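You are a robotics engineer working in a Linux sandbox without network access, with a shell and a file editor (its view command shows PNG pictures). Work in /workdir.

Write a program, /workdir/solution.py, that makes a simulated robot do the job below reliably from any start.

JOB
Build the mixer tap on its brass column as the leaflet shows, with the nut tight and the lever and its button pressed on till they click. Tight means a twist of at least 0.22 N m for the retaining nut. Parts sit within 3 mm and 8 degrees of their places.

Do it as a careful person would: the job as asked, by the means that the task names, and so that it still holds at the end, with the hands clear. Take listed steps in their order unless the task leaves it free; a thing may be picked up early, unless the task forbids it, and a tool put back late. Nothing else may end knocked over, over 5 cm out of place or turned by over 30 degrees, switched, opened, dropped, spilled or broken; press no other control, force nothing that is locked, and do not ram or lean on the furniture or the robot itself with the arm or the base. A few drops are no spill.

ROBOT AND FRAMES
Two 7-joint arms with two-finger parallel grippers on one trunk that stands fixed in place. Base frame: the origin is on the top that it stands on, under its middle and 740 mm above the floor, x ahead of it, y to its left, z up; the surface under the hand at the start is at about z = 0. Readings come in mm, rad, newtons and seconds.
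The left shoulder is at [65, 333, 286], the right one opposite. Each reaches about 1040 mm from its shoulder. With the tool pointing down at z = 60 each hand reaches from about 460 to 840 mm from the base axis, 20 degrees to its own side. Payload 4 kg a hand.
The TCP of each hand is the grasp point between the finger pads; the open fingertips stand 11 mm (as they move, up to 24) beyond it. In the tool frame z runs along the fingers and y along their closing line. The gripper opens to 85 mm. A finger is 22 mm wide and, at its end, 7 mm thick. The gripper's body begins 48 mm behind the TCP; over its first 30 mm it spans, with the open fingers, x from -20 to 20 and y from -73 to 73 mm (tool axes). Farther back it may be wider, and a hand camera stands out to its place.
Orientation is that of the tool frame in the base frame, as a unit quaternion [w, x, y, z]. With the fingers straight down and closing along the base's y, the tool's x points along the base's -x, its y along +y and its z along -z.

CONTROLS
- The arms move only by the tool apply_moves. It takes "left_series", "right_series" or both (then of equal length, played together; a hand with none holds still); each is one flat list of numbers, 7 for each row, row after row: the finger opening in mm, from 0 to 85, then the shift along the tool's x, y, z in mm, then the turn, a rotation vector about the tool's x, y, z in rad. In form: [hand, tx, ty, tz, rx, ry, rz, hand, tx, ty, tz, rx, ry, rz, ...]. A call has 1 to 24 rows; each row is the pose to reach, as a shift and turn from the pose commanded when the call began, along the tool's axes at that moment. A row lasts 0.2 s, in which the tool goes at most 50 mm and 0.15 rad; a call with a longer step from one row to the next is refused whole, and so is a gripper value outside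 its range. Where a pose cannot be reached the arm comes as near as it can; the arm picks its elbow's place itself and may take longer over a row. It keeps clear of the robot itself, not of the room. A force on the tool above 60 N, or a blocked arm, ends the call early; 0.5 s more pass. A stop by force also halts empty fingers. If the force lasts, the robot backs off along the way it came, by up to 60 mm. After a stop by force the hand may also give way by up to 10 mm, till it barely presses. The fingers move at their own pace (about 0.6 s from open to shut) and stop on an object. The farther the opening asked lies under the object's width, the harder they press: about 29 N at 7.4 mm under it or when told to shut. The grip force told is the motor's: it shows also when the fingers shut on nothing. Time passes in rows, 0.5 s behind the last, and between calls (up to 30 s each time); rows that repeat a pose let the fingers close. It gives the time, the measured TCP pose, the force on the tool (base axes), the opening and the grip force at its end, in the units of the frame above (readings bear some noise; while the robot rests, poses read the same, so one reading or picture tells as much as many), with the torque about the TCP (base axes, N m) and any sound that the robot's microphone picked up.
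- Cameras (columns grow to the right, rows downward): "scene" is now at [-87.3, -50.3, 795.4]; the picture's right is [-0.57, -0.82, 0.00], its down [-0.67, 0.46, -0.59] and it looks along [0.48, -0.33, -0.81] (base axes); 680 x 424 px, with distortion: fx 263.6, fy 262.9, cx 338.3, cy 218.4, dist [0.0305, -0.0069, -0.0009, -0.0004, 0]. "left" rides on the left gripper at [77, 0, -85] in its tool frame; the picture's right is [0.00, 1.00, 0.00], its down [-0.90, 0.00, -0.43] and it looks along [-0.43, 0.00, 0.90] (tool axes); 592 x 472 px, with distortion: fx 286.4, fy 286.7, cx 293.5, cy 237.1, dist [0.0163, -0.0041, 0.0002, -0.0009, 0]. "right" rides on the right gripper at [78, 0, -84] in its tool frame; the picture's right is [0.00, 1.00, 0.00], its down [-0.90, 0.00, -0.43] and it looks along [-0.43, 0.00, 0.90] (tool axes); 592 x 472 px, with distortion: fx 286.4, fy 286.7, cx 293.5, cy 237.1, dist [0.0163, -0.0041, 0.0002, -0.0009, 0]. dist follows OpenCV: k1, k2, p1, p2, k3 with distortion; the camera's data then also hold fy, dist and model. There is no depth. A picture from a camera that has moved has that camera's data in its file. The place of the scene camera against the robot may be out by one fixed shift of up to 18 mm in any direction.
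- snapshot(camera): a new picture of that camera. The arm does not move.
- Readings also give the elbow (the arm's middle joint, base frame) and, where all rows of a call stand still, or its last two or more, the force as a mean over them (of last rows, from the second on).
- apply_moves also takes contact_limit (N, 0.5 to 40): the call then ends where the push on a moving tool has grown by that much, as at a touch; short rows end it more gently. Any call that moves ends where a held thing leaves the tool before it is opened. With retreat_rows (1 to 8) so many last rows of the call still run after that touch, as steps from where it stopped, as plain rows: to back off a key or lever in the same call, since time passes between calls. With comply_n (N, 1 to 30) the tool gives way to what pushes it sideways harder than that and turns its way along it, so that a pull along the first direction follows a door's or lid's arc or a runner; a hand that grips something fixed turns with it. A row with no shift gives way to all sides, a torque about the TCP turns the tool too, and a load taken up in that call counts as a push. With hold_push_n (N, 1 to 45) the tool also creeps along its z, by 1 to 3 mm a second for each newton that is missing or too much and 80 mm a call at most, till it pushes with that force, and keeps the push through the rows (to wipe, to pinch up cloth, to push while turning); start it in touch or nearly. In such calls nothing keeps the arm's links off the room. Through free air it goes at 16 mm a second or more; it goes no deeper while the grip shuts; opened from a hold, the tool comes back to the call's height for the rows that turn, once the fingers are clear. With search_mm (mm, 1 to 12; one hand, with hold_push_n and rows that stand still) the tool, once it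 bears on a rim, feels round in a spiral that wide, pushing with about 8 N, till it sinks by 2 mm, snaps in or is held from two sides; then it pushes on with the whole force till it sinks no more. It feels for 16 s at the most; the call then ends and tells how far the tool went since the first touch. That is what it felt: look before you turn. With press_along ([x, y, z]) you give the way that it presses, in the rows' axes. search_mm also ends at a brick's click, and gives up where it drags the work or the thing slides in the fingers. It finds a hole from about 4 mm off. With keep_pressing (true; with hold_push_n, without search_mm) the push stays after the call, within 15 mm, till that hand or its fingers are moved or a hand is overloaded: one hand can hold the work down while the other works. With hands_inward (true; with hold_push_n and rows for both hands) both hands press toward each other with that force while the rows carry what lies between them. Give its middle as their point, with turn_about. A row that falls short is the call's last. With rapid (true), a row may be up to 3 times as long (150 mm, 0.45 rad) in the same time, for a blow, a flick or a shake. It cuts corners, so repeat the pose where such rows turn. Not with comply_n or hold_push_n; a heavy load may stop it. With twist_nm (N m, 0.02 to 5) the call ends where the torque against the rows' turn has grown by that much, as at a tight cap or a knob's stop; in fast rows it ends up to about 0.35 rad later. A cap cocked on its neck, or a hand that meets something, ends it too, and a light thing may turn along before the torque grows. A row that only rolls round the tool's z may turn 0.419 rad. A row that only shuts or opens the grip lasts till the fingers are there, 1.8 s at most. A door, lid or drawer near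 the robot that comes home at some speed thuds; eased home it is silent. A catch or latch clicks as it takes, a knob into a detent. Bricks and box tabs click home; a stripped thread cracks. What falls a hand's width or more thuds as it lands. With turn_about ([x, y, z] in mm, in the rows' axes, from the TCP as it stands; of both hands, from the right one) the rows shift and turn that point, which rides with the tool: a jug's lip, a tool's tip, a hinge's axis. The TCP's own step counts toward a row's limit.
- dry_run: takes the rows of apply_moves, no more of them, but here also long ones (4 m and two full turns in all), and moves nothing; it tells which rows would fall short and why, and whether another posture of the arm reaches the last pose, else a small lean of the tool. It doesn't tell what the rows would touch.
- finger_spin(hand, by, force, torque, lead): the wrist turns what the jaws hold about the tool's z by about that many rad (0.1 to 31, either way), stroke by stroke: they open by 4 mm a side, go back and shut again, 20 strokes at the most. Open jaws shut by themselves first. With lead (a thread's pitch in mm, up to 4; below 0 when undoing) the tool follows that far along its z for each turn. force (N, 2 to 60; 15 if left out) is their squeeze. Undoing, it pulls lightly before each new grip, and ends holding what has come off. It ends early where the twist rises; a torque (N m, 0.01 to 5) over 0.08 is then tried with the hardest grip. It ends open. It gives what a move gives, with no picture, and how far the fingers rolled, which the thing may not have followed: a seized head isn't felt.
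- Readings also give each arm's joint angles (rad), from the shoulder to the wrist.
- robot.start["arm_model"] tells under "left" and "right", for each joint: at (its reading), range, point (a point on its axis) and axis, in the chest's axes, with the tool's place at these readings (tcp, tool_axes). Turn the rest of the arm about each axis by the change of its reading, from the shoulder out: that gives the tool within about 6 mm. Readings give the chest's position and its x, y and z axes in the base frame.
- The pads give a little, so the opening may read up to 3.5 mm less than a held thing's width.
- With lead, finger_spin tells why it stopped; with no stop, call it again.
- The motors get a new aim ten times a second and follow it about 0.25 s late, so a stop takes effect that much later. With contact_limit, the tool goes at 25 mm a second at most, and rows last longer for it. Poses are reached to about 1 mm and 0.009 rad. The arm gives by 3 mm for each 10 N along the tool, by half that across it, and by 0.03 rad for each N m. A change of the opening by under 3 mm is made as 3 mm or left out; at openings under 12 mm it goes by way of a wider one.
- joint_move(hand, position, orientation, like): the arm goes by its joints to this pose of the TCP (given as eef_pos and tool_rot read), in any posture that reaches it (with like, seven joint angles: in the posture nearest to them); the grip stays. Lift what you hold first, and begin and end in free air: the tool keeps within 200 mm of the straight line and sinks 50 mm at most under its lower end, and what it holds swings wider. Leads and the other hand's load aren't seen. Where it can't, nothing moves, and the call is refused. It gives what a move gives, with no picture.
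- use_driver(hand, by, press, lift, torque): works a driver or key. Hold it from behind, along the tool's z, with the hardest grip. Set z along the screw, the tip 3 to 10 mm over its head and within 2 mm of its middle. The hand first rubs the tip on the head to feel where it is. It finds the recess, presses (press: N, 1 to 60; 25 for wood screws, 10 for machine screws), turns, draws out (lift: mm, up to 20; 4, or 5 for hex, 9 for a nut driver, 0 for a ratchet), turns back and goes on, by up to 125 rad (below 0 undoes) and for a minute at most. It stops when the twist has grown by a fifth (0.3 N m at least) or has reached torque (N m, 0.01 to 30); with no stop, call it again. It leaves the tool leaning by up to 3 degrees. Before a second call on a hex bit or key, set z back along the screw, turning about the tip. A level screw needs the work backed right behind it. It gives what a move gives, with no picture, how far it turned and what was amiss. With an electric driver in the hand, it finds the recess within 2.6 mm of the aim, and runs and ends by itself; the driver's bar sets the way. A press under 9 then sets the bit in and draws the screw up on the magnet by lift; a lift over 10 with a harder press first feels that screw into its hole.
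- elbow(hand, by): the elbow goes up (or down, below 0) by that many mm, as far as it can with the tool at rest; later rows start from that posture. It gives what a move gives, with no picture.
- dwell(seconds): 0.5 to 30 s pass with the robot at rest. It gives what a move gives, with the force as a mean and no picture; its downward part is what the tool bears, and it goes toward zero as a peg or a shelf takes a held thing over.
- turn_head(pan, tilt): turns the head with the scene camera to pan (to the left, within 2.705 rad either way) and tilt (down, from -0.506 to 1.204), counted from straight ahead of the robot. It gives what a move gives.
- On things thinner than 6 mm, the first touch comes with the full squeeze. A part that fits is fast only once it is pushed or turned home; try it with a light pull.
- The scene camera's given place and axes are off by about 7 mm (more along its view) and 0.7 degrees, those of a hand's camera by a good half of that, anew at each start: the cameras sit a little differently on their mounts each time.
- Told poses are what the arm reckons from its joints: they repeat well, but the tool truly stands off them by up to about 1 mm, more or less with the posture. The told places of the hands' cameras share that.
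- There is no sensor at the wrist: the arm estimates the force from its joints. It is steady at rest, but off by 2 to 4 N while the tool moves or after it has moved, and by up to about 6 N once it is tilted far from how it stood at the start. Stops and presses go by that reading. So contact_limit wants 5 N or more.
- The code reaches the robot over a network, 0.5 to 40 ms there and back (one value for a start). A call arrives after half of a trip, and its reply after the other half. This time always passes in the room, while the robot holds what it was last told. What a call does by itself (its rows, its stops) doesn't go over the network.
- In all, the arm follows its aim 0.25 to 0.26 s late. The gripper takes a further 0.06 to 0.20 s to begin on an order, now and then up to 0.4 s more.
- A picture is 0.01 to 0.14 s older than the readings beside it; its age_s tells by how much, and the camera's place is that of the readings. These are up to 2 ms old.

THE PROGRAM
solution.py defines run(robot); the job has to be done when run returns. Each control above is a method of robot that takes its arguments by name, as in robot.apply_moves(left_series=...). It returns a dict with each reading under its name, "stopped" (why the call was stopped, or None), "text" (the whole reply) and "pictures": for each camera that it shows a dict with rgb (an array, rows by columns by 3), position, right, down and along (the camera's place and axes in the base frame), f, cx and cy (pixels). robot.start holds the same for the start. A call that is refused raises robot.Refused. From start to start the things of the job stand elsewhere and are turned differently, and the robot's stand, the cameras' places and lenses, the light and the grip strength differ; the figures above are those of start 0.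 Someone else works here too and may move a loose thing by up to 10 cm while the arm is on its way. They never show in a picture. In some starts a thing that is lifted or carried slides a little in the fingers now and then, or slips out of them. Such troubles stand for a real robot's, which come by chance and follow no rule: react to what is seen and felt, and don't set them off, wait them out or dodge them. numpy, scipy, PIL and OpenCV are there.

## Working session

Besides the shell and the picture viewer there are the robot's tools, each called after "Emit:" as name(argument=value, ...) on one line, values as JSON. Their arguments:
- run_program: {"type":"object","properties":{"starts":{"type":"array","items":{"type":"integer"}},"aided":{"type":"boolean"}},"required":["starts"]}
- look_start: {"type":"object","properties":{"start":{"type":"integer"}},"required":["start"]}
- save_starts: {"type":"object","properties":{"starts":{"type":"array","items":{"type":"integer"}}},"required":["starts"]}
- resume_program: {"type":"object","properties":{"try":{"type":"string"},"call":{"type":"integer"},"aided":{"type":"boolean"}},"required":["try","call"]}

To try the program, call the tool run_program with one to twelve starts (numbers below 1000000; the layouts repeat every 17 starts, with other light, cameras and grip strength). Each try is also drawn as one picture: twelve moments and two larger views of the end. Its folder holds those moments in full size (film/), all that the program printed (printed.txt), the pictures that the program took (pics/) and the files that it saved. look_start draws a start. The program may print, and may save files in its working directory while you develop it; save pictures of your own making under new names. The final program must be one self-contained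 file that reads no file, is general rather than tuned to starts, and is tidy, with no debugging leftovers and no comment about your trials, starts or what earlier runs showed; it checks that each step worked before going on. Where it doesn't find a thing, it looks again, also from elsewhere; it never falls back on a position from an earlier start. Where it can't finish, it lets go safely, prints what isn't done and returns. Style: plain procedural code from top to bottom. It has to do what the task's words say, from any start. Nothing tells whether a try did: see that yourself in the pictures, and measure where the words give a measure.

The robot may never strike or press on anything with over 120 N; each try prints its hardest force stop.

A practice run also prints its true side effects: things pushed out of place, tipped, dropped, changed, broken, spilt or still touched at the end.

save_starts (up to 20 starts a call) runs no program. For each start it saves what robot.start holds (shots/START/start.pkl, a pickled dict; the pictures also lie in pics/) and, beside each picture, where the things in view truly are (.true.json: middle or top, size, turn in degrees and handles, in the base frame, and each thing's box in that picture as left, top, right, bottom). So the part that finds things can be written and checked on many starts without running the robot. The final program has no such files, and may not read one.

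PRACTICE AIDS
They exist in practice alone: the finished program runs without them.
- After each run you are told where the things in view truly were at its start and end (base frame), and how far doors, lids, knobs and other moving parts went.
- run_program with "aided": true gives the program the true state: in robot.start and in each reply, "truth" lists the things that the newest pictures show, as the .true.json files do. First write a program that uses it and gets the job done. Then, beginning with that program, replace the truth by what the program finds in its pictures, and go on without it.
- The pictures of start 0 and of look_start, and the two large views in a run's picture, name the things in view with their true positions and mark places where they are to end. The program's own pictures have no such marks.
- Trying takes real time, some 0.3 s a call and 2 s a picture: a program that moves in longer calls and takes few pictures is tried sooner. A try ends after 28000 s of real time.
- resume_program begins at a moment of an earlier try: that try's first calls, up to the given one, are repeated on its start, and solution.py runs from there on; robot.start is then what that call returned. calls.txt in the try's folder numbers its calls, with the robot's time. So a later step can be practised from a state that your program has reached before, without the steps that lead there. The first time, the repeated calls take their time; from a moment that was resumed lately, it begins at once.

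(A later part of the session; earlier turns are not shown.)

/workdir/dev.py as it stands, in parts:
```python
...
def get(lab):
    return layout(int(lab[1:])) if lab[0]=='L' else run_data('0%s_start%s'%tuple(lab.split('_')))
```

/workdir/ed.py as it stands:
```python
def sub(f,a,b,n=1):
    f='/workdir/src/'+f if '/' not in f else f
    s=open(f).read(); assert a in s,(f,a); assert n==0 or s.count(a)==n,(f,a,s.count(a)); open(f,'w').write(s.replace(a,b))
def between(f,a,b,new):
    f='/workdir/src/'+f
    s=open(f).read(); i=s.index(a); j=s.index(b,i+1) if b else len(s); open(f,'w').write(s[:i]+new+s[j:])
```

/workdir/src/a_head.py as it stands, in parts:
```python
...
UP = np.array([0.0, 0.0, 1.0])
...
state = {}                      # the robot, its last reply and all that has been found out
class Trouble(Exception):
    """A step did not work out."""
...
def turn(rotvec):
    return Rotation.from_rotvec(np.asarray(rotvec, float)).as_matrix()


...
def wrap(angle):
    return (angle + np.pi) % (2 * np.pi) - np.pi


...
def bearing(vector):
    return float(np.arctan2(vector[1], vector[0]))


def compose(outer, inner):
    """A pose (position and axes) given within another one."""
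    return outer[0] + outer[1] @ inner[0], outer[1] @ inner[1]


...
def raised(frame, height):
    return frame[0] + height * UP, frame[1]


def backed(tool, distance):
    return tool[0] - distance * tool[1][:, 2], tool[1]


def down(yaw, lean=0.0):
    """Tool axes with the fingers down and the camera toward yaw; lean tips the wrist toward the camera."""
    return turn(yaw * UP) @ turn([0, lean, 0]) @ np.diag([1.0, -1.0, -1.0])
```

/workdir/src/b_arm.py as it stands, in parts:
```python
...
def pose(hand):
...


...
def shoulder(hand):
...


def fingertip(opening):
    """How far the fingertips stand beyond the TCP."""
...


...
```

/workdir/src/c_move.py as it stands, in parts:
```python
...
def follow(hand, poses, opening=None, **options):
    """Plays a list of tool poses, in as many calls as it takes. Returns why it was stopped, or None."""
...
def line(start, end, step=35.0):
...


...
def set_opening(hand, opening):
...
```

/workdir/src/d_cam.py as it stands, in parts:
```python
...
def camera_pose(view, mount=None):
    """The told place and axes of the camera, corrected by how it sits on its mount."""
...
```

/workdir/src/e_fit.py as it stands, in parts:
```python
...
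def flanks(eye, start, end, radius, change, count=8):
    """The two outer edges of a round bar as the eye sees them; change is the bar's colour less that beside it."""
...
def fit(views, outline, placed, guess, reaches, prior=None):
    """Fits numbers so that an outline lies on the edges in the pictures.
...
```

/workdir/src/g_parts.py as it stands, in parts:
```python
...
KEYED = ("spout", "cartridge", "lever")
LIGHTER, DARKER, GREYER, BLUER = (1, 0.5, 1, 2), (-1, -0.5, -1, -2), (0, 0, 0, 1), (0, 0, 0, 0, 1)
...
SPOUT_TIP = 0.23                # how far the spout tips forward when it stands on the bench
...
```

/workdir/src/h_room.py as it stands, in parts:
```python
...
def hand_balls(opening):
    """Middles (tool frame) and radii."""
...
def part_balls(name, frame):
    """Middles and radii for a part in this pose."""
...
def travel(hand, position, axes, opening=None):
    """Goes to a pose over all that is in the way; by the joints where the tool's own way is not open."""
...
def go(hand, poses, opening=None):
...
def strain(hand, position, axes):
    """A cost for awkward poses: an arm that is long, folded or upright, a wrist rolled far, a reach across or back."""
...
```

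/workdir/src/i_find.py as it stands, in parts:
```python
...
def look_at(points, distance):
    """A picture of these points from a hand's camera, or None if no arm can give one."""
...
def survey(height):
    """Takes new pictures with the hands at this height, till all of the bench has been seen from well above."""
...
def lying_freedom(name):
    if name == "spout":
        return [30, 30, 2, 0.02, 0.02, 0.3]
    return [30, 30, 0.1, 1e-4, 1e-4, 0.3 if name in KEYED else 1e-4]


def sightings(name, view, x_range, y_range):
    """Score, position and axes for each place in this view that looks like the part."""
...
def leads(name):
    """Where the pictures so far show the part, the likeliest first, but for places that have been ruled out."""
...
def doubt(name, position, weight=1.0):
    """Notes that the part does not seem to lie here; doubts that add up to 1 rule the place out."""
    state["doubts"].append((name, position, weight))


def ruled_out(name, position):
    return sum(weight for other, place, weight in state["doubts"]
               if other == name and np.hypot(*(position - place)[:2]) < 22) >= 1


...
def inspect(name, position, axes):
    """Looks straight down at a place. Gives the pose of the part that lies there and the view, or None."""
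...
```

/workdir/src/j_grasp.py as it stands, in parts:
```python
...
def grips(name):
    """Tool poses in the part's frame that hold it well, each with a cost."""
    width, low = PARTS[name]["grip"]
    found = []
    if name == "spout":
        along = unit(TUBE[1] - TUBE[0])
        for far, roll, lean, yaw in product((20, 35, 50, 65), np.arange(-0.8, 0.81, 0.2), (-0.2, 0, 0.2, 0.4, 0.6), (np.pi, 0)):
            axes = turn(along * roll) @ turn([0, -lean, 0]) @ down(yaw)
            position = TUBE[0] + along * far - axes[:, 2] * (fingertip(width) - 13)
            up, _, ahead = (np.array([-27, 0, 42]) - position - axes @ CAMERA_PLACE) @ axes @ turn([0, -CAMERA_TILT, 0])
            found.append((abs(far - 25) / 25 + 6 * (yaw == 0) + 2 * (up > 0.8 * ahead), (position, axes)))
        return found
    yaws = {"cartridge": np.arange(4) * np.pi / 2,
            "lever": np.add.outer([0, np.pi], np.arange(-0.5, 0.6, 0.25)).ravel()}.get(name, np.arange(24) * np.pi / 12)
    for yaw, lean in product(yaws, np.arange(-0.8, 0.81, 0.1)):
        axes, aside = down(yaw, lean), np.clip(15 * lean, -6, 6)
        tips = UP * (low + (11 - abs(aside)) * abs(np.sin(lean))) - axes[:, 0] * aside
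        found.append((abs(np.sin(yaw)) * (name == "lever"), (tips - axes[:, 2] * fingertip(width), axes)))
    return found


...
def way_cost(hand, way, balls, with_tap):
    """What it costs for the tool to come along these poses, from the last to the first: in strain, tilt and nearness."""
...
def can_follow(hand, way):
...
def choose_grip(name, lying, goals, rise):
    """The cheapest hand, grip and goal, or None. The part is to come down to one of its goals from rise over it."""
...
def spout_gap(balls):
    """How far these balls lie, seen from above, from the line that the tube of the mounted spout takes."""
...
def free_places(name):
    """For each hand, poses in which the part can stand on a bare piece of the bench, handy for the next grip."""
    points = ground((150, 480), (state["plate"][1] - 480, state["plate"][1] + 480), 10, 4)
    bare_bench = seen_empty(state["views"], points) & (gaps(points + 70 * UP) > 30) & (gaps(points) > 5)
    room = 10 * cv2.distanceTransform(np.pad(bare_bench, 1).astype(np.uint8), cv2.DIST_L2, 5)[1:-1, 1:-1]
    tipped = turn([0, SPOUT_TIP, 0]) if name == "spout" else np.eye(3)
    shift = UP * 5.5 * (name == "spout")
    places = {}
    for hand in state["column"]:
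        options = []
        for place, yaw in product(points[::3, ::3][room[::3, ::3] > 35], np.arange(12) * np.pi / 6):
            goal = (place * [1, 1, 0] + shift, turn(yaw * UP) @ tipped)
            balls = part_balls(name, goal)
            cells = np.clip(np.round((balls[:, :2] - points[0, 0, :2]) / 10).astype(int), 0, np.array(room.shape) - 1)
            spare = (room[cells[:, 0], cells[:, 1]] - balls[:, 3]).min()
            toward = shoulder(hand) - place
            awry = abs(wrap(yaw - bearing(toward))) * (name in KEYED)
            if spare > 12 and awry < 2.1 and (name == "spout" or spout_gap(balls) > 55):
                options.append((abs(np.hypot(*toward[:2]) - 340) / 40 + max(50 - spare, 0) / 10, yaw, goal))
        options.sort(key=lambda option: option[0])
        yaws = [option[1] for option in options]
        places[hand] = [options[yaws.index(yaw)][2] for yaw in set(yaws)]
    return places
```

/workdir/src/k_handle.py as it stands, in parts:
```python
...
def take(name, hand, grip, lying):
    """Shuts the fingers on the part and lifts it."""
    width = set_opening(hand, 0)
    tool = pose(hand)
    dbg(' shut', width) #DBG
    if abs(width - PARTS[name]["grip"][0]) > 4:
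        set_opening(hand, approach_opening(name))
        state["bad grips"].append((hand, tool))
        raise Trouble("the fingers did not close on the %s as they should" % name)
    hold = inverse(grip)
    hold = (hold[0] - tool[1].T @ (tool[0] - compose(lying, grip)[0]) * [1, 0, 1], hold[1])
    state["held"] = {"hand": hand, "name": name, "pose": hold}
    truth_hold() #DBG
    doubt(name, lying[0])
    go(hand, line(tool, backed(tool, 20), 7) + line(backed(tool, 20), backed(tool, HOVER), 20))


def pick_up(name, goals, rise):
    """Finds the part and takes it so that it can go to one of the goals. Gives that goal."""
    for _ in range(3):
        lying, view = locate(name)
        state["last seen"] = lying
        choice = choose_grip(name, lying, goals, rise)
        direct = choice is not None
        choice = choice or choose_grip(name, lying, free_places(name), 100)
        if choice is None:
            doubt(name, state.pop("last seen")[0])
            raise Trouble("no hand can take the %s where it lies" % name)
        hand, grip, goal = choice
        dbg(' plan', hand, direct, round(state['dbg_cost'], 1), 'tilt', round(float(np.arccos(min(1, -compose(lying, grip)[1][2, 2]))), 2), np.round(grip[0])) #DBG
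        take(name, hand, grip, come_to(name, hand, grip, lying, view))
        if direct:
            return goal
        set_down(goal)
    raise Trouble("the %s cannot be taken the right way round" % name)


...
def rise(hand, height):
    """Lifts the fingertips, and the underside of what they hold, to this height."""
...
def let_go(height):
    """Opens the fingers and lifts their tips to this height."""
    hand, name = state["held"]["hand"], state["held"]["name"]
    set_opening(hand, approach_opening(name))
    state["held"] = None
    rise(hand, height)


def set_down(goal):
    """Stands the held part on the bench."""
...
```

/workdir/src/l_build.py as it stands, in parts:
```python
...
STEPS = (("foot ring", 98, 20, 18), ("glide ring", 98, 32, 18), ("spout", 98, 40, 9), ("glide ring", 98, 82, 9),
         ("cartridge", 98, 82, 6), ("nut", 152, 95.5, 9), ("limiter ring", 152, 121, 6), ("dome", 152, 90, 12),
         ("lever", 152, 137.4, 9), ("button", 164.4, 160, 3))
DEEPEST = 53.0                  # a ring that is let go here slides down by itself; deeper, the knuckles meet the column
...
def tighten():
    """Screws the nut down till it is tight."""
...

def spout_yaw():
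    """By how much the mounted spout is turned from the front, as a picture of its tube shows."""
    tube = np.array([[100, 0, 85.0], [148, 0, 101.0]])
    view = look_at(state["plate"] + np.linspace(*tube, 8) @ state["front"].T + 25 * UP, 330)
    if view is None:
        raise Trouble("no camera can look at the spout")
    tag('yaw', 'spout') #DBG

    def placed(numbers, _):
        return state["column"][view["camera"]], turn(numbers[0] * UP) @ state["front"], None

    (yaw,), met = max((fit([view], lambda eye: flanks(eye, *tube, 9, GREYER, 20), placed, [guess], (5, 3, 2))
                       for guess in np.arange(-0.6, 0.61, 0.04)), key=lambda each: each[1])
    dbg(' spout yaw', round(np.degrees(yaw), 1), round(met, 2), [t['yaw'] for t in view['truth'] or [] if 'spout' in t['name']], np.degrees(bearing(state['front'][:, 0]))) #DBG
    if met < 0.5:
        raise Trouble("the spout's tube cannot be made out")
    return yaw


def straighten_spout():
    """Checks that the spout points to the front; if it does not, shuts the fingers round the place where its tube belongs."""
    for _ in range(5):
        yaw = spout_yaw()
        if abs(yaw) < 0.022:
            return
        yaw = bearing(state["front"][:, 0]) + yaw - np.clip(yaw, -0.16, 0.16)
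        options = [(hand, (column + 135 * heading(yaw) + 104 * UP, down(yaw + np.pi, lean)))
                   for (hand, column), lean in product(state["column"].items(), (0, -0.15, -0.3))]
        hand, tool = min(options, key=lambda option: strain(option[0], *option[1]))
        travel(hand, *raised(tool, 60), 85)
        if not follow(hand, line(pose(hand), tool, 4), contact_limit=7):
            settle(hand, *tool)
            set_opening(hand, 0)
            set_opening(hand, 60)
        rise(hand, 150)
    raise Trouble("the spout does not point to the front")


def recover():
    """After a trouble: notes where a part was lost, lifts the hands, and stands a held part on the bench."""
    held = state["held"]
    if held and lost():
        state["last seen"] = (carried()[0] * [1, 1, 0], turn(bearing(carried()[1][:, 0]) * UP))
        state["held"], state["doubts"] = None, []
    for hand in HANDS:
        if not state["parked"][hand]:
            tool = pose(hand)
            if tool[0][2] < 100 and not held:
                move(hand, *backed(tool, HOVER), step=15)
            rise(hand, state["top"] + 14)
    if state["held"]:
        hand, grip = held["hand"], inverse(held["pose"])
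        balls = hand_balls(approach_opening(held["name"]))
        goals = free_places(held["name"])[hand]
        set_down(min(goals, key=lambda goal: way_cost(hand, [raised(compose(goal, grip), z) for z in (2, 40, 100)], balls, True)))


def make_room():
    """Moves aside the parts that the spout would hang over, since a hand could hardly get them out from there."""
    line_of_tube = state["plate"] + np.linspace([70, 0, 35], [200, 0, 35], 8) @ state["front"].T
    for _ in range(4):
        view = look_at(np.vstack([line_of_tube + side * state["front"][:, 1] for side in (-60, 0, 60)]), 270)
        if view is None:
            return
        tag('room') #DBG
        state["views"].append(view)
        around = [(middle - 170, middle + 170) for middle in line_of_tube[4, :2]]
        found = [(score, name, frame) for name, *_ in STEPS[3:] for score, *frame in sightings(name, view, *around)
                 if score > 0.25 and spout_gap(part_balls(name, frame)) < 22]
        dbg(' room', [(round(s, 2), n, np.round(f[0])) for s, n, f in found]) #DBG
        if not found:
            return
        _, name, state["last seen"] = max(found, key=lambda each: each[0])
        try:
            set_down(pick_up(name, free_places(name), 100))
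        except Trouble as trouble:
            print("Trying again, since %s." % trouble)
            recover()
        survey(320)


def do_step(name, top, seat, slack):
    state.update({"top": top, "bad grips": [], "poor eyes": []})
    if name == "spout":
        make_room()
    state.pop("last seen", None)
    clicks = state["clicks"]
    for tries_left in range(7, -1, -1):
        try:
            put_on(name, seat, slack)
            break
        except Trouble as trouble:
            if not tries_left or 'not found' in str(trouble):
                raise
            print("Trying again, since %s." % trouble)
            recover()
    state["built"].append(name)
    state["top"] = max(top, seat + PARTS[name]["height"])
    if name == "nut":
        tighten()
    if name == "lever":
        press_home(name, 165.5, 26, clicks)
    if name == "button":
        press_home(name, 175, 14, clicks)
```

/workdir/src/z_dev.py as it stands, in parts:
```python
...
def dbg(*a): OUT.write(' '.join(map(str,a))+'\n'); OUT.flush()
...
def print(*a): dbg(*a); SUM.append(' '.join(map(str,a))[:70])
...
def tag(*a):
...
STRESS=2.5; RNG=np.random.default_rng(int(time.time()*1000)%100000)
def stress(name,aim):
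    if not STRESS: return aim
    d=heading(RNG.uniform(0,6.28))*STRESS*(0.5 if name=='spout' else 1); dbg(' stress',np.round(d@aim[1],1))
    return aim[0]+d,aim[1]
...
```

View /workdir/v/a.png

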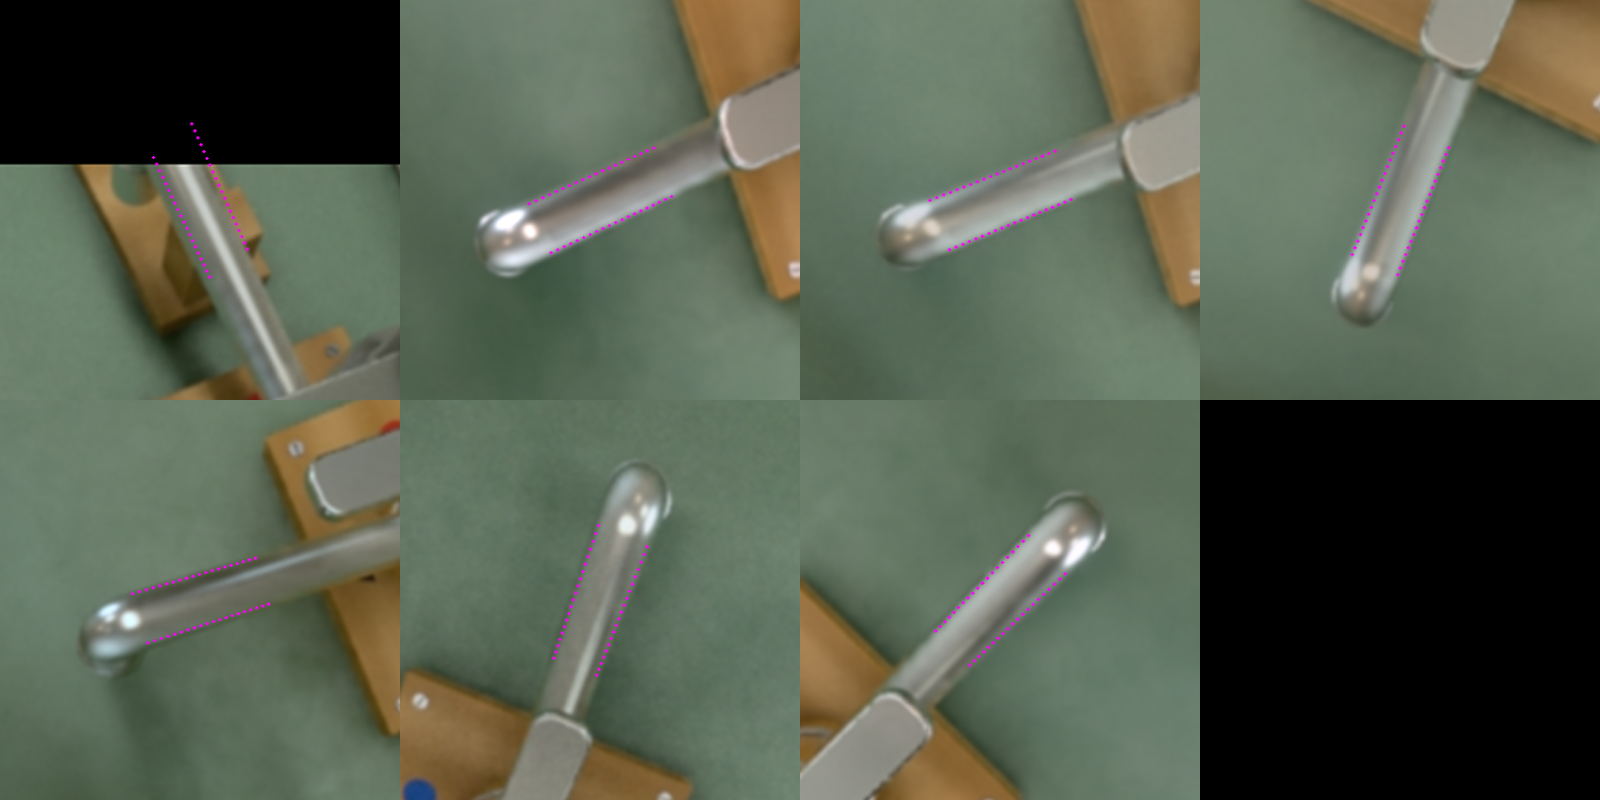

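```bash
cd /workdir; cat > /tmp/e2.py <<'EOF'
exec(open('/workdir/ed.py').read())
sub('j_grasp.py','np.arange(-0.8, 0.81, 0.2), (-0.2, 0, 0.2, 0.4, 0.6)','np.arange(-1.2, 1.21, 0.2), (-0.2, 0, 0.2, 0.4, 0.6)')
between('j_grasp.py','    tipped = turn([0, SPOUT_TIP, 0]) if name','    return places','''    # A spout that is let go half rolled over falls upright.
    tilts = [turn([0, SPOUT_TIP, 0]) @ turn([roll, 0, 0]) for roll in (-0.5, 0, 0.5)] if name == "spout" else [np.eye(3)]
    places = {hand: [] for hand in state["column"]}
    for hand, yaw in product(places, np.arange(12) * np.pi / 6):
        options = []
        for place in points[::3, ::3][room[::3, ::3] > 35] * [1, 1, 0]:
            balls = part_balls(name, (place, turn(yaw * UP)))
            cells = np.clip(np.round((balls[:, :2] - points[0, 0, :2]) / 10).astype(int), 0, np.array(room.shape) - 1)
            spare = (room[cells[:, 0], cells[:, 1]] - balls[:, 3]).min()
            toward = shoulder(hand) - place
            awry = abs(wrap(yaw - bearing(toward))) * (name in KEYED)
            if spare > 12 and awry < 2.1 and (name == "spout" or spout_gap(balls) > 55):
                options.append((abs(np.hypot(*toward[:2]) - 340) / 40 + max(50 - spare, 0) / 10, place))
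        if options:
            _, place = min(options, key=lambda option: option[0])
            places[hand] += [(place + UP * 26 * np.hypot(*tilt[2, :2]), turn(yaw * UP) @ tilt) for tilt in tilts]
''')
sub('k_handle.py','''        choice = choose_grip(name, lying, goals, rise)
''','''        choice = choose_grip(name, lying, goals, rise) if lying[1][2, 2] > 0.7 else None
''')
sub('k_handle.py','''    state["held"] = None
    rise(hand, height)''','''    state["held"] = None
    if name == "spout":
        go(hand, line(pose(hand), backed(pose(hand), 40), 8))
    rise(hand, height)''')
sub('k_handle.py','''    doubt(name, lying[0])
    go(hand''','''    doubt(None, lying[0])
    go(hand''')
sub('i_find.py','''    """Notes that the part does not seem to lie here; doubts that add up to 1 rule the place out."""''','''    """Notes that the part (with None: any part) does not seem to lie here; doubts that add up to 1 rule the place out."""''')
sub('i_find.py','if other == name and','if other in (name, None) and')
between('l_build.py','def spout_yaw','def recover','''def spout_yaw():
    """By how much the mounted spout is turned from the front, as a picture of its tube shows."""
    tube = np.array([[100, 0, 85.0], [148, 0, 101.0]])

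    def placed(numbers, seen):
        return state["column"][seen["camera"]], turn(numbers[0] * UP) @ state["front"], None

    for distance in (330, 380, 430):
        view = look_at(state["plate"] + np.linspace(*tube, 8) @ state["front"].T + 25 * UP, distance)
        if view:
            tag('yaw', 'spout') #DBG
            (yaw,), met = max((fit([view], lambda eye: flanks(eye, *tube, 9, GREYER, 20), placed, [guess], (5, 3, 2))
                               for guess in np.arange(-2, 2, 0.04)), key=lambda each: each[1])
            dbg(' spout yaw', round(np.degrees(yaw), 1), round(met, 2), [t['yaw'] for t in view['truth'] or [] if 'swivel' in t['name']]) #DBG
            if met > 0.35:
                return yaw
            state["poor eyes"].append(camera_pose(view)[0])
    raise Trouble("the tube of the mounted spout cannot be made out")


def swing_spout(yaw):
    """Takes the mounted spout by its tube, which is turned this far from the front, and swings it back."""
    options = []
    for (hand, column), side, lean in product(state["column"].items(), (0, np.pi), (-0.3, 0, 0.3)):
        grip = backed((np.array([130, 0, 84]), down(side, lean)), fingertip(21))
        arc = [compose((column, turn(angle * UP) @ state["front"]), grip) for angle in np.linspace(yaw, 0, 3 + int(abs(yaw) / 0.08))]
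        cost = way_cost(hand, [arc[-1], raised(arc[-1], 65)], hand_balls(50), True) + strain(hand, *arc[0])
        if np.isfinite(cost) and can_follow(hand, arc):
            options.append((cost, hand, arc))
    if not options:
        raise Trouble("no hand can take the mounted spout")
    _, hand, arc = min(options, key=lambda option: option[0])
    travel(hand, *raised(arc[0], 65), 50)
    if not follow(hand, line(pose(hand), arc[0], 4), contact_limit=7):
        set_opening(hand, 0)
        follow(hand, arc + [arc[-1]], contact_limit=15)
        set_opening(hand, 50)
    rise(hand, 142)


def straighten_spout():
    """Sees to it that the mounted spout points to the front."""
    for tolerance in (0.018, 0.03, 0.03, 0.03):
        yaw = spout_yaw()
        if abs(yaw) < tolerance:
            return
        swing_spout(yaw)
    raise Trouble("the spout does not point to the front")


''')
between('l_build.py','def make_room','def do_step','''def make_room():
    """Moves aside the parts that the spout would hang over, since a hand could hardly get them out from there."""
    for _ in range(6):
        suspects = [(score, name, frame) for name, *_ in STEPS[3:] for score, *frame in leads(name)[:2]
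                    if score > 0.6 * leads(name)[0][0] and spout_gap(part_balls(name, frame)) < 28]
        dbg(' room', [(round(float(s), 2), n, np.round(f[0])) for s, n, f in suspects]) #DBG
        if not suspects:
            return
        _, name, frame = max(suspects, key=lambda each: each[0])
        found = inspect(name, *frame)
        if not found or spout_gap(part_balls(name, found[0])) > 32:
            doubt(name, frame[0], 0.5)
            continue
        state["last seen"] = found[0]
        try:
            set_down(pick_up(name, free_places(name), 100))
        except Trouble as trouble:
            print("Trying again, since %s." % trouble)
            recover()
        survey(320)


''')
sub('l_build.py','''    if name == "nut":
        tighten()''','''    if name == "spout":
        straighten_spout()
    if name == "nut":
        tighten()''')
sub('l_build.py','''("nut", 152, 95.5, 9), ("limiter ring", 152, 121, 6), ("dome", 152, 90, 12),
         ("lever", 152, 137.4, 9), ("button", 164.4, 160, 3))''','''("nut", 152, 95.5, 4.5), ("limiter ring", 152, 121, 4.5), ("dome", 152, 90, 12),
         ("lever", 152, 137.4, 7), ("button", 164.4, 160, 2.5))''')
for f in('z_dev.py','z_lib.py'):
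    sub(f,'''    if not STRESS: return aim
''','''    if name=='cartridge' and YAWS: a=YAWS.pop(0); dbg(' stress yaw',a); return aim[0],turn(np.radians(a)*UP)@aim[1]
    if not STRESS: return aim
''')
    sub(f,'RNG=np','YAWS=[]; RNG=np')
sub('z_dev.py','STRESS=2.5; YAWS=[]','STRESS=0; YAWS=[20]')
EOF
python3 /tmp/e2.py; ./mk.sh z_dev; cat > t_reg.py <<'EOF'
exec(open('dev.py').read())
for lab in ('34_204','33_136','33_153'):
    d=get(lab); vs=[v for v in d['log'] if v['camera']=='right']
    first=[i for i,v in enumerate(vs) if v['tag']=='spout inspect'][0]
    state['views']=[v for v in vs[:first+1] if v['tag'] in('','spout inspect')]; state['reply']={}
    f=sightings('spout',vs[first],(150,500),(-350,-50)); print(lab,[(round(float(s),2),np.round(p)) for s,p,_ in f[:3]])
    ly=f[0][1:]; t0=time.time(); fp=free_places('spout'); t1=time.time()
    c=choose_grip('spout',ly,fp,100); print(len(fp['right']),round(t1-t0,1),round(time.time()-t1,1),state['dbg_cost'])
    if c: print(' grip',np.round(c[1][0]),'pick tilt',np.arccos(-compose(ly,c[1])[1][2,2]).round(2),'put tilt',np.arccos(-compose(c[2],c[1])[1][2,2]).round(2),'goal',np.round(c[2][0]),np.round(c[2][1][2],2),round(bearing(c[2][1][:,0]),2))
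EOF
python3 t_reg.py
```

```text
34_204 [(0.24, array([ 276., -174.,   24.])), (0.16, array([ 426., -217.,   23.])), (0.06, array([ 273., -335.,   26.]))]
33 0.3 0.3 19.21372005190794
 grip [56.  9. 37.] pick tilt 0.41 put tilt 0.53 goal [ 270. -685.   14.] [-0.23  0.47  0.85] 2.09
33_136 [(0.34, array([ 272., -176.,   26.])), (0.2, array([ 424., -217.,   27.])), (0.04, array([ 281., -125.,    6.]))]
30 0.3 0.4 17.45112473248806
 grip [56.  9. 37.] pick tilt 0.41 put tilt 0.53 goal [ 270. -655.   14.] [-0.23  0.47  0.85] 2.09
33_153 [(0.35, array([ 273., -175.,   26.])), (0.13, array([ 437., -217.,   26.])), (0.05, array([ 284., -131.,    9.]))]
30 0.3 0.4 17.04329870475609
 grip [56.  9. 37.] pick tilt 0.42 put tilt 0.53 goal [ 270. -685.   14.] [-0.23  0.47  0.85] 2.09
```

Emit:
run_program(starts=[221,238,255,212,218,211], aided=true)

```text
start 221: the program ran to its end; ended at 942 s after 480 calls; force stops 0; side effects: none; picture: runs/035_start221/film.png
truly, at the start (base frame, mm): foot ring middle [283.0, -115.0, 6.0], turned 139.0 degrees; glide ring middle [156.0, -399.0, 4.0], turned -130.0 degrees; swivel spout middle [353.0, -198.0, 25.0], turned 74.0 degrees; glide ring middle [253.0, -441.0, 4.0], turned -71.0 degrees; mixer cartridge middle [533.0, -773.0, 35.0], turned 7.0 degrees; limiter ring middle [493.0, -98.0, 5.0], turned 160.0 degrees; cover dome middle [291.0, -746.0, 22.0], turned -31.0 degrees; retaining nut middle [325.0, -609.0, 15.0], turned 25.0 degrees; tap lever middle [282.0, -306.0, 17.0], turned -179.0 degrees; cover button middle [386.0, -538.0, 8.0], turned 96.0 degrees; spout rest middle [382.0, -153.0, 23.0], turned 4.0 degrees; filter cartridge middle [285.0, 185.0, 48.0], turned 25.0 degrees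; filter cartridge middle [355.0, 255.0, 48.0], turned 50.0 degrees; leaflet middle [619.0, -385.0, 133.0], turned -90.0 degrees
truly, at the end (base frame, mm): foot ring middle [385.0, -385.0, 26.0], turned 162.0 degrees; glide ring middle [385.0, -385.0, 36.0], turned -105.0 degrees; swivel spout middle [311.0, -386.0, 78.0], turned -90.0 degrees; glide ring middle [385.0, -385.0, 87.0], turned -3.0 degrees; limiter ring middle [385.0, -385.0, 126.0], turned 116.0 degrees; cover dome middle [385.0, -385.0, 112.0], turned 13.0 degrees; tap lever middle [348.0, -384.0, 153.0], turned -91.0 degrees; cover button middle [385.0, -385.0, 166.0], turned 163.0 degrees; filter cartridge middle [355.0, 255.0, 48.0], turned 50.0 degrees; filter cartridge middle [255.0, 275.0, 48.0], turned 0.0 degrees; filter cartridge middle [285.0, 185.0, 48.0], turned 25.0 degrees; leaflet middle [619.0, -385.0, 133.0], turned -90.0 degrees; filter base middle [395.0, 515.0, 85.0], turned -90.0 degrees; spout rest middle [382.0, -153.0, 23.0], turned 4.0 degrees

start 238: the program ran to its end; ended at 934 s after 461 calls; force stops 0; side effects: none; picture: runs/035_start238/film.png
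truly, at the start (base frame, mm): foot ring middle [283.0, -115.0, 6.0], turned 139.0 degrees; glide ring middle [156.0, -399.0, 4.0], turned -130.0 degrees; swivel spout middle [353.0, -198.0, 25.0], turned 74.0 degrees; glide ring middle [253.0, -441.0, 4.0], turned -71.0 degrees; mixer cartridge middle [532.0, -773.0, 35.0], turned 7.0 degrees; limiter ring middle [493.0, -99.0, 5.0], turned 160.0 degrees; cover dome middle [291.0, -747.0, 22.0], turned -31.0 degrees; retaining nut middle [324.0, -610.0, 15.0], turned 25.0 degrees; tap lever middle [282.0, -306.0, 17.0], turned -179.0 degrees; cover button middle [385.0, -538.0, 8.0], turned 96.0 degrees; leaflet middle [619.0, -385.0, 133.0], turned -90.0 degrees; spout rest middle [382.0, -153.0, 23.0], turned 4.0 degrees
truly, at the end (base frame, mm): foot ring middle [385.0, -385.0, 26.0], turned 163.0 degrees; glide ring middle [384.0, -385.0, 87.0], turned -62.0 degrees; swivel spout middle [311.0, -385.0, 78.0], turned -90.0 degrees; glide ring middle [385.0, -386.0, 36.0], turned -6.0 degrees; limiter ring middle [385.0, -385.0, 126.0], turned 138.0 degrees; cover dome middle [385.0, -385.0, 112.0], turned 13.0 degrees; tap lever middle [348.0, -385.0, 153.0], turned -90.0 degrees; cover button middle [385.0, -385.0, 166.0], turned 141.0 degrees; filter housing middle [395.0, 447.0, 93.0], turned -90.0 degrees; stained cartridge middle [395.0, 447.0, 82.0], turned -10.0 degrees; filter cartridge middle [355.0, 255.0, 48.0], turned 50.0 degrees; filter cartridge middle [255.0, 275.0, 48.0], turned 0.0 degrees; filter cartridge middle [285.0, 185.0, 48.0], turned 25.0 degrees; leaflet middle [619.0, -385.0, 133.0], turned -90.0 degrees; filter base middle [395.0, 515.0, 85.0], turned -90.0 degrees; spout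 rest middle [382.0, -153.0, 23.0], turned 4.0 degrees

start 255: the program ran to its end; ended at 1063 s after 513 calls; force stops 0; side effects: none; picture: runs/035_start255/film.png
truly, at the start (base frame, mm): foot ring middle [283.0, -115.0, 6.0], turned 139.0 degrees; glide ring middle [156.0, -399.0, 4.0], turned -130.0 degrees; swivel spout middle [353.0, -198.0, 25.0], turned 74.0 degrees; glide ring middle [253.0, -441.0, 4.0], turned -71.0 degrees; mixer cartridge middle [532.0, -773.0, 35.0], turned 7.0 degrees; limiter ring middle [493.0, -99.0, 5.0], turned 160.0 degrees; cover dome middle [291.0, -747.0, 22.0], turned -31.0 degrees; retaining nut middle [324.0, -610.0, 15.0], turned 25.0 degrees; tap lever middle [282.0, -306.0, 17.0], turned -179.0 degrees; cover button middle [385.0, -538.0, 8.0], turned 96.0 degrees; leaflet middle [619.0, -385.0, 133.0], turned -90.0 degrees; spout rest middle [382.0, -153.0, 23.0], turned 4.0 degrees; filter cartridge middle [285.0, 185.0, 48.0], turned 25.0 degrees
truly, at the end (base frame, mm): foot ring middle [385.0, -385.0, 26.0], turned 3.0 degrees; glide ring middle [385.0, -385.0, 36.0], turned -87.0 degrees; swivel spout middle [311.0, -386.0, 78.0], turned -89.0 degrees; glide ring middle [385.0, -385.0, 87.0], turned -3.0 degrees; limiter ring middle [385.0, -385.0, 126.0], turned 115.0 degrees; cover dome middle [385.0, -386.0, 112.0], turned 14.0 degrees; tap lever middle [348.0, -385.0, 153.0], turned -90.0 degrees; cover button middle [385.0, -385.0, 166.0], turned 164.0 degrees; filter housing middle [395.0, 447.0, 93.0], turned -90.0 degrees; stained cartridge middle [395.0, 447.0, 82.0], turned -10.0 degrees; filter cartridge middle [355.0, 255.0, 48.0], turned 50.0 degrees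; filter cartridge middle [255.0, 275.0, 48.0], turned 0.0 degrees; filter cartridge middle [285.0, 185.0, 48.0], turned 25.0 degrees; leaflet middle [619.0, -385.0, 133.0], turned -90.0 degrees; filter base middle [395.0, 515.0, 85.0], turned -90.0 degrees; spout rest middle [382.0, -153.0, 23.0], turned 4.0 degrees

start 212: the program ran to its end; ended at 844 s after 415 calls; force stops 0; side effects: none; picture: runs/035_start212/film.png
truly, at the start (base frame, mm): foot ring middle [233.0, -24.0, 6.0], turned 83.0 degrees; glide ring middle [222.0, -267.0, 4.0], turned 75.0 degrees; swivel spout middle [471.0, -147.0, 36.0], turned 104.0 degrees; glide ring middle [277.0, -747.0, 4.0], turned -131.0 degrees; mixer cartridge middle [406.0, -698.0, 35.0], turned 65.0 degrees; limiter ring middle [226.0, -105.0, 5.0], turned 65.0 degrees; cover dome middle [379.0, -618.0, 22.0], turned -73.0 degrees; retaining nut middle [261.0, -591.0, 15.0], turned -61.0 degrees; tap lever middle [223.0, -428.0, 17.0], turned -2.0 degrees; cover button middle [161.0, -711.0, 8.0], turned 74.0 degrees; spout rest middle [421.0, -139.0, 23.0], turned 14.0 degrees; leaflet middle [626.0, -433.0, 133.0], turned -92.0 degrees; filter cartridge middle [285.0, 135.0, 48.0], turned 25.0 degrees; filter cartridge middle [355.0, 205.0, 48.0], turned 50.0 degrees
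truly, at the end (base frame, mm): foot ring middle [385.0, -435.0, 26.0], turned -34.0 degrees; glide ring middle [385.0, -435.0, 87.0], turned 8.0 degrees; swivel spout middle [311.0, -436.0, 78.0], turned -89.0 degrees; glide ring middle [385.0, -435.0, 36.0], turned -64.0 degrees; cover dome middle [384.0, -435.0, 112.0], turned -50.0 degrees; tap lever middle [348.0, -434.0, 153.0], turned -91.0 degrees; cover button middle [385.0, -435.0, 166.0], turned 143.0 degrees; filter housing middle [395.0, 397.0, 93.0], turned -90.0 degrees; stained cartridge middle [395.0, 397.0, 82.0], turned -10.0 degrees; filter housing middle [395.0, 492.0, 93.0], turned -90.0 degrees; stained cartridge middle [395.0, 492.0, 82.0], turned -10.0 degrees; filter cartridge middle [355.0, 205.0, 48.0], turned 50.0 degrees; filter cartridge middle [255.0, 225.0, 48.0], turned 0.0 degrees; filter housing middle [395.0, 587.0, 93.0], turned -90.0 degrees; filter base middle [395.0, 465.0, 85.0], turned -90.0 degrees; leaflet middle [626.0, -433.0, 133.0], turned -92.0 degrees

start 218: the program ran to its end; ended at 794 s after 416 calls; force stops 0; side effects: none; picture: runs/035_start218/film.png
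truly, at the start (base frame, mm): foot ring middle [154.0, -558.0, 6.0], turned -124.0 degrees; glide ring middle [161.0, -251.0, 4.0], turned 88.0 degrees; swivel spout middle [330.0, -172.0, 32.0], turned 31.0 degrees; mixer cartridge middle [321.0, -427.0, 35.0], turned 99.0 degrees; limiter ring middle [235.0, -524.0, 5.0], turned -4.0 degrees; cover dome middle [189.0, -732.0, 22.0], turned 156.0 degrees; retaining nut middle [304.0, -776.0, 15.0], turned 7.0 degrees; tap lever middle [445.0, -780.0, 17.0], turned 3.0 degrees; cover button middle [299.0, -696.0, 8.0], turned 60.0 degrees; filter cartridge middle [355.0, 105.0, 48.0], turned 50.0 degrees; filter cartridge middle [285.0, 35.0, 48.0], turned 25.0 degrees; filter housing middle [395.0, 297.0, 93.0], turned -90.0 degrees; filter cartridge middle [255.0, 125.0, 48.0], turned 0.0 degrees; stained cartridge middle [395.0, 297.0, 82.0], turned -10.0 degrees
truly, at the end (base frame, mm): foot ring middle [385.0, -535.0, 26.0], turned -77.0 degrees; glide ring middle [385.0, -535.0, 87.0], turned 89.0 degrees; swivel spout middle [311.0, -535.0, 78.0], turned -90.0 degrees; glide ring middle [385.0, -535.0, 36.0], turned -66.0 degrees; mixer cartridge middle [383.0, -535.0, 117.0], turned -90.0 degrees; cover dome middle [385.0, -536.0, 112.0], turned -158.0 degrees; tap lever middle [348.0, -535.0, 153.0], turned -90.0 degrees; cover button middle [385.0, -535.0, 166.0], turned 83.0 degrees; filter housing middle [395.0, 297.0, 93.0], turned -90.0 degrees; filter housing middle [395.0, 392.0, 93.0], turned -90.0 degrees; stained cartridge middle [395.0, 297.0, 82.0], turned -10.0 degrees; stained cartridge middle [395.0, 392.0, 82.0], turned -10.0 degrees; filter housing middle [395.0, 487.0, 93.0],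 turned -90.0 degrees; filter base middle [395.0, 365.0, 85.0], turned -90.0 degrees; spout rest middle [377.0, -276.0, 23.0], turned -27.0 degrees; filter cartridge middle [355.0, 105.0, 48.0], turned 50.0 degrees

start 211: the program ran to its end; ended at 975 s after 487 calls; force stops 0; side effects: none; picture: runs/035_start211/film.png
truly, at the start (base frame, mm): foot ring middle [228.0, 183.0, 6.0], turned -109.0 degrees; glide ring middle [206.0, 65.0, 4.0], turned 84.0 degrees; swivel spout middle [240.0, 280.0, 28.0], turned 86.0 degrees; glide ring middle [229.0, -123.0, 4.0], turned -126.0 degrees; mixer cartridge middle [129.0, 56.0, 35.0], turned -99.0 degrees; limiter ring middle [237.0, 404.0, 5.0], turned -110.0 degrees; cover dome middle [355.0, -82.0, 22.0], turned -103.0 degrees; retaining nut middle [301.0, -366.0, 15.0], turned 119.0 degrees; tap lever middle [437.0, -124.0, 17.0], turned -171.0 degrees; cover button middle [60.0, -176.0, 8.0], turned -67.0 degrees; leaflet middle [559.0, 177.0, 133.0], turned -86.0 degrees; spout rest middle [395.0, 337.0, 23.0], turned 0.0 degrees
truly, at the end (base frame, mm): foot ring middle [385.0, 65.0, 26.0], turned -83.0 degrees; glide ring middle [385.0, 65.0, 87.0], turned 99.0 degrees; swivel spout middle [311.0, 64.0, 78.0], turned -89.0 degrees; glide ring middle [386.0, 65.0, 36.0], turned -149.0 degrees; cover dome middle [385.0, 64.0, 112.0], turned -103.0 degrees; tap lever middle [348.0, 65.0, 153.0], turned -90.0 degrees; cover button middle [385.0, 64.0, 166.0], turned -67.0 degrees; spout rest middle [395.0, 337.0, 23.0], turned 0.0 degrees; leaflet middle [559.0, 177.0, 133.0], turned -86.0 degrees; filter cartridge middle [285.0, 635.0, 48.0], turned 25.0 degrees
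```

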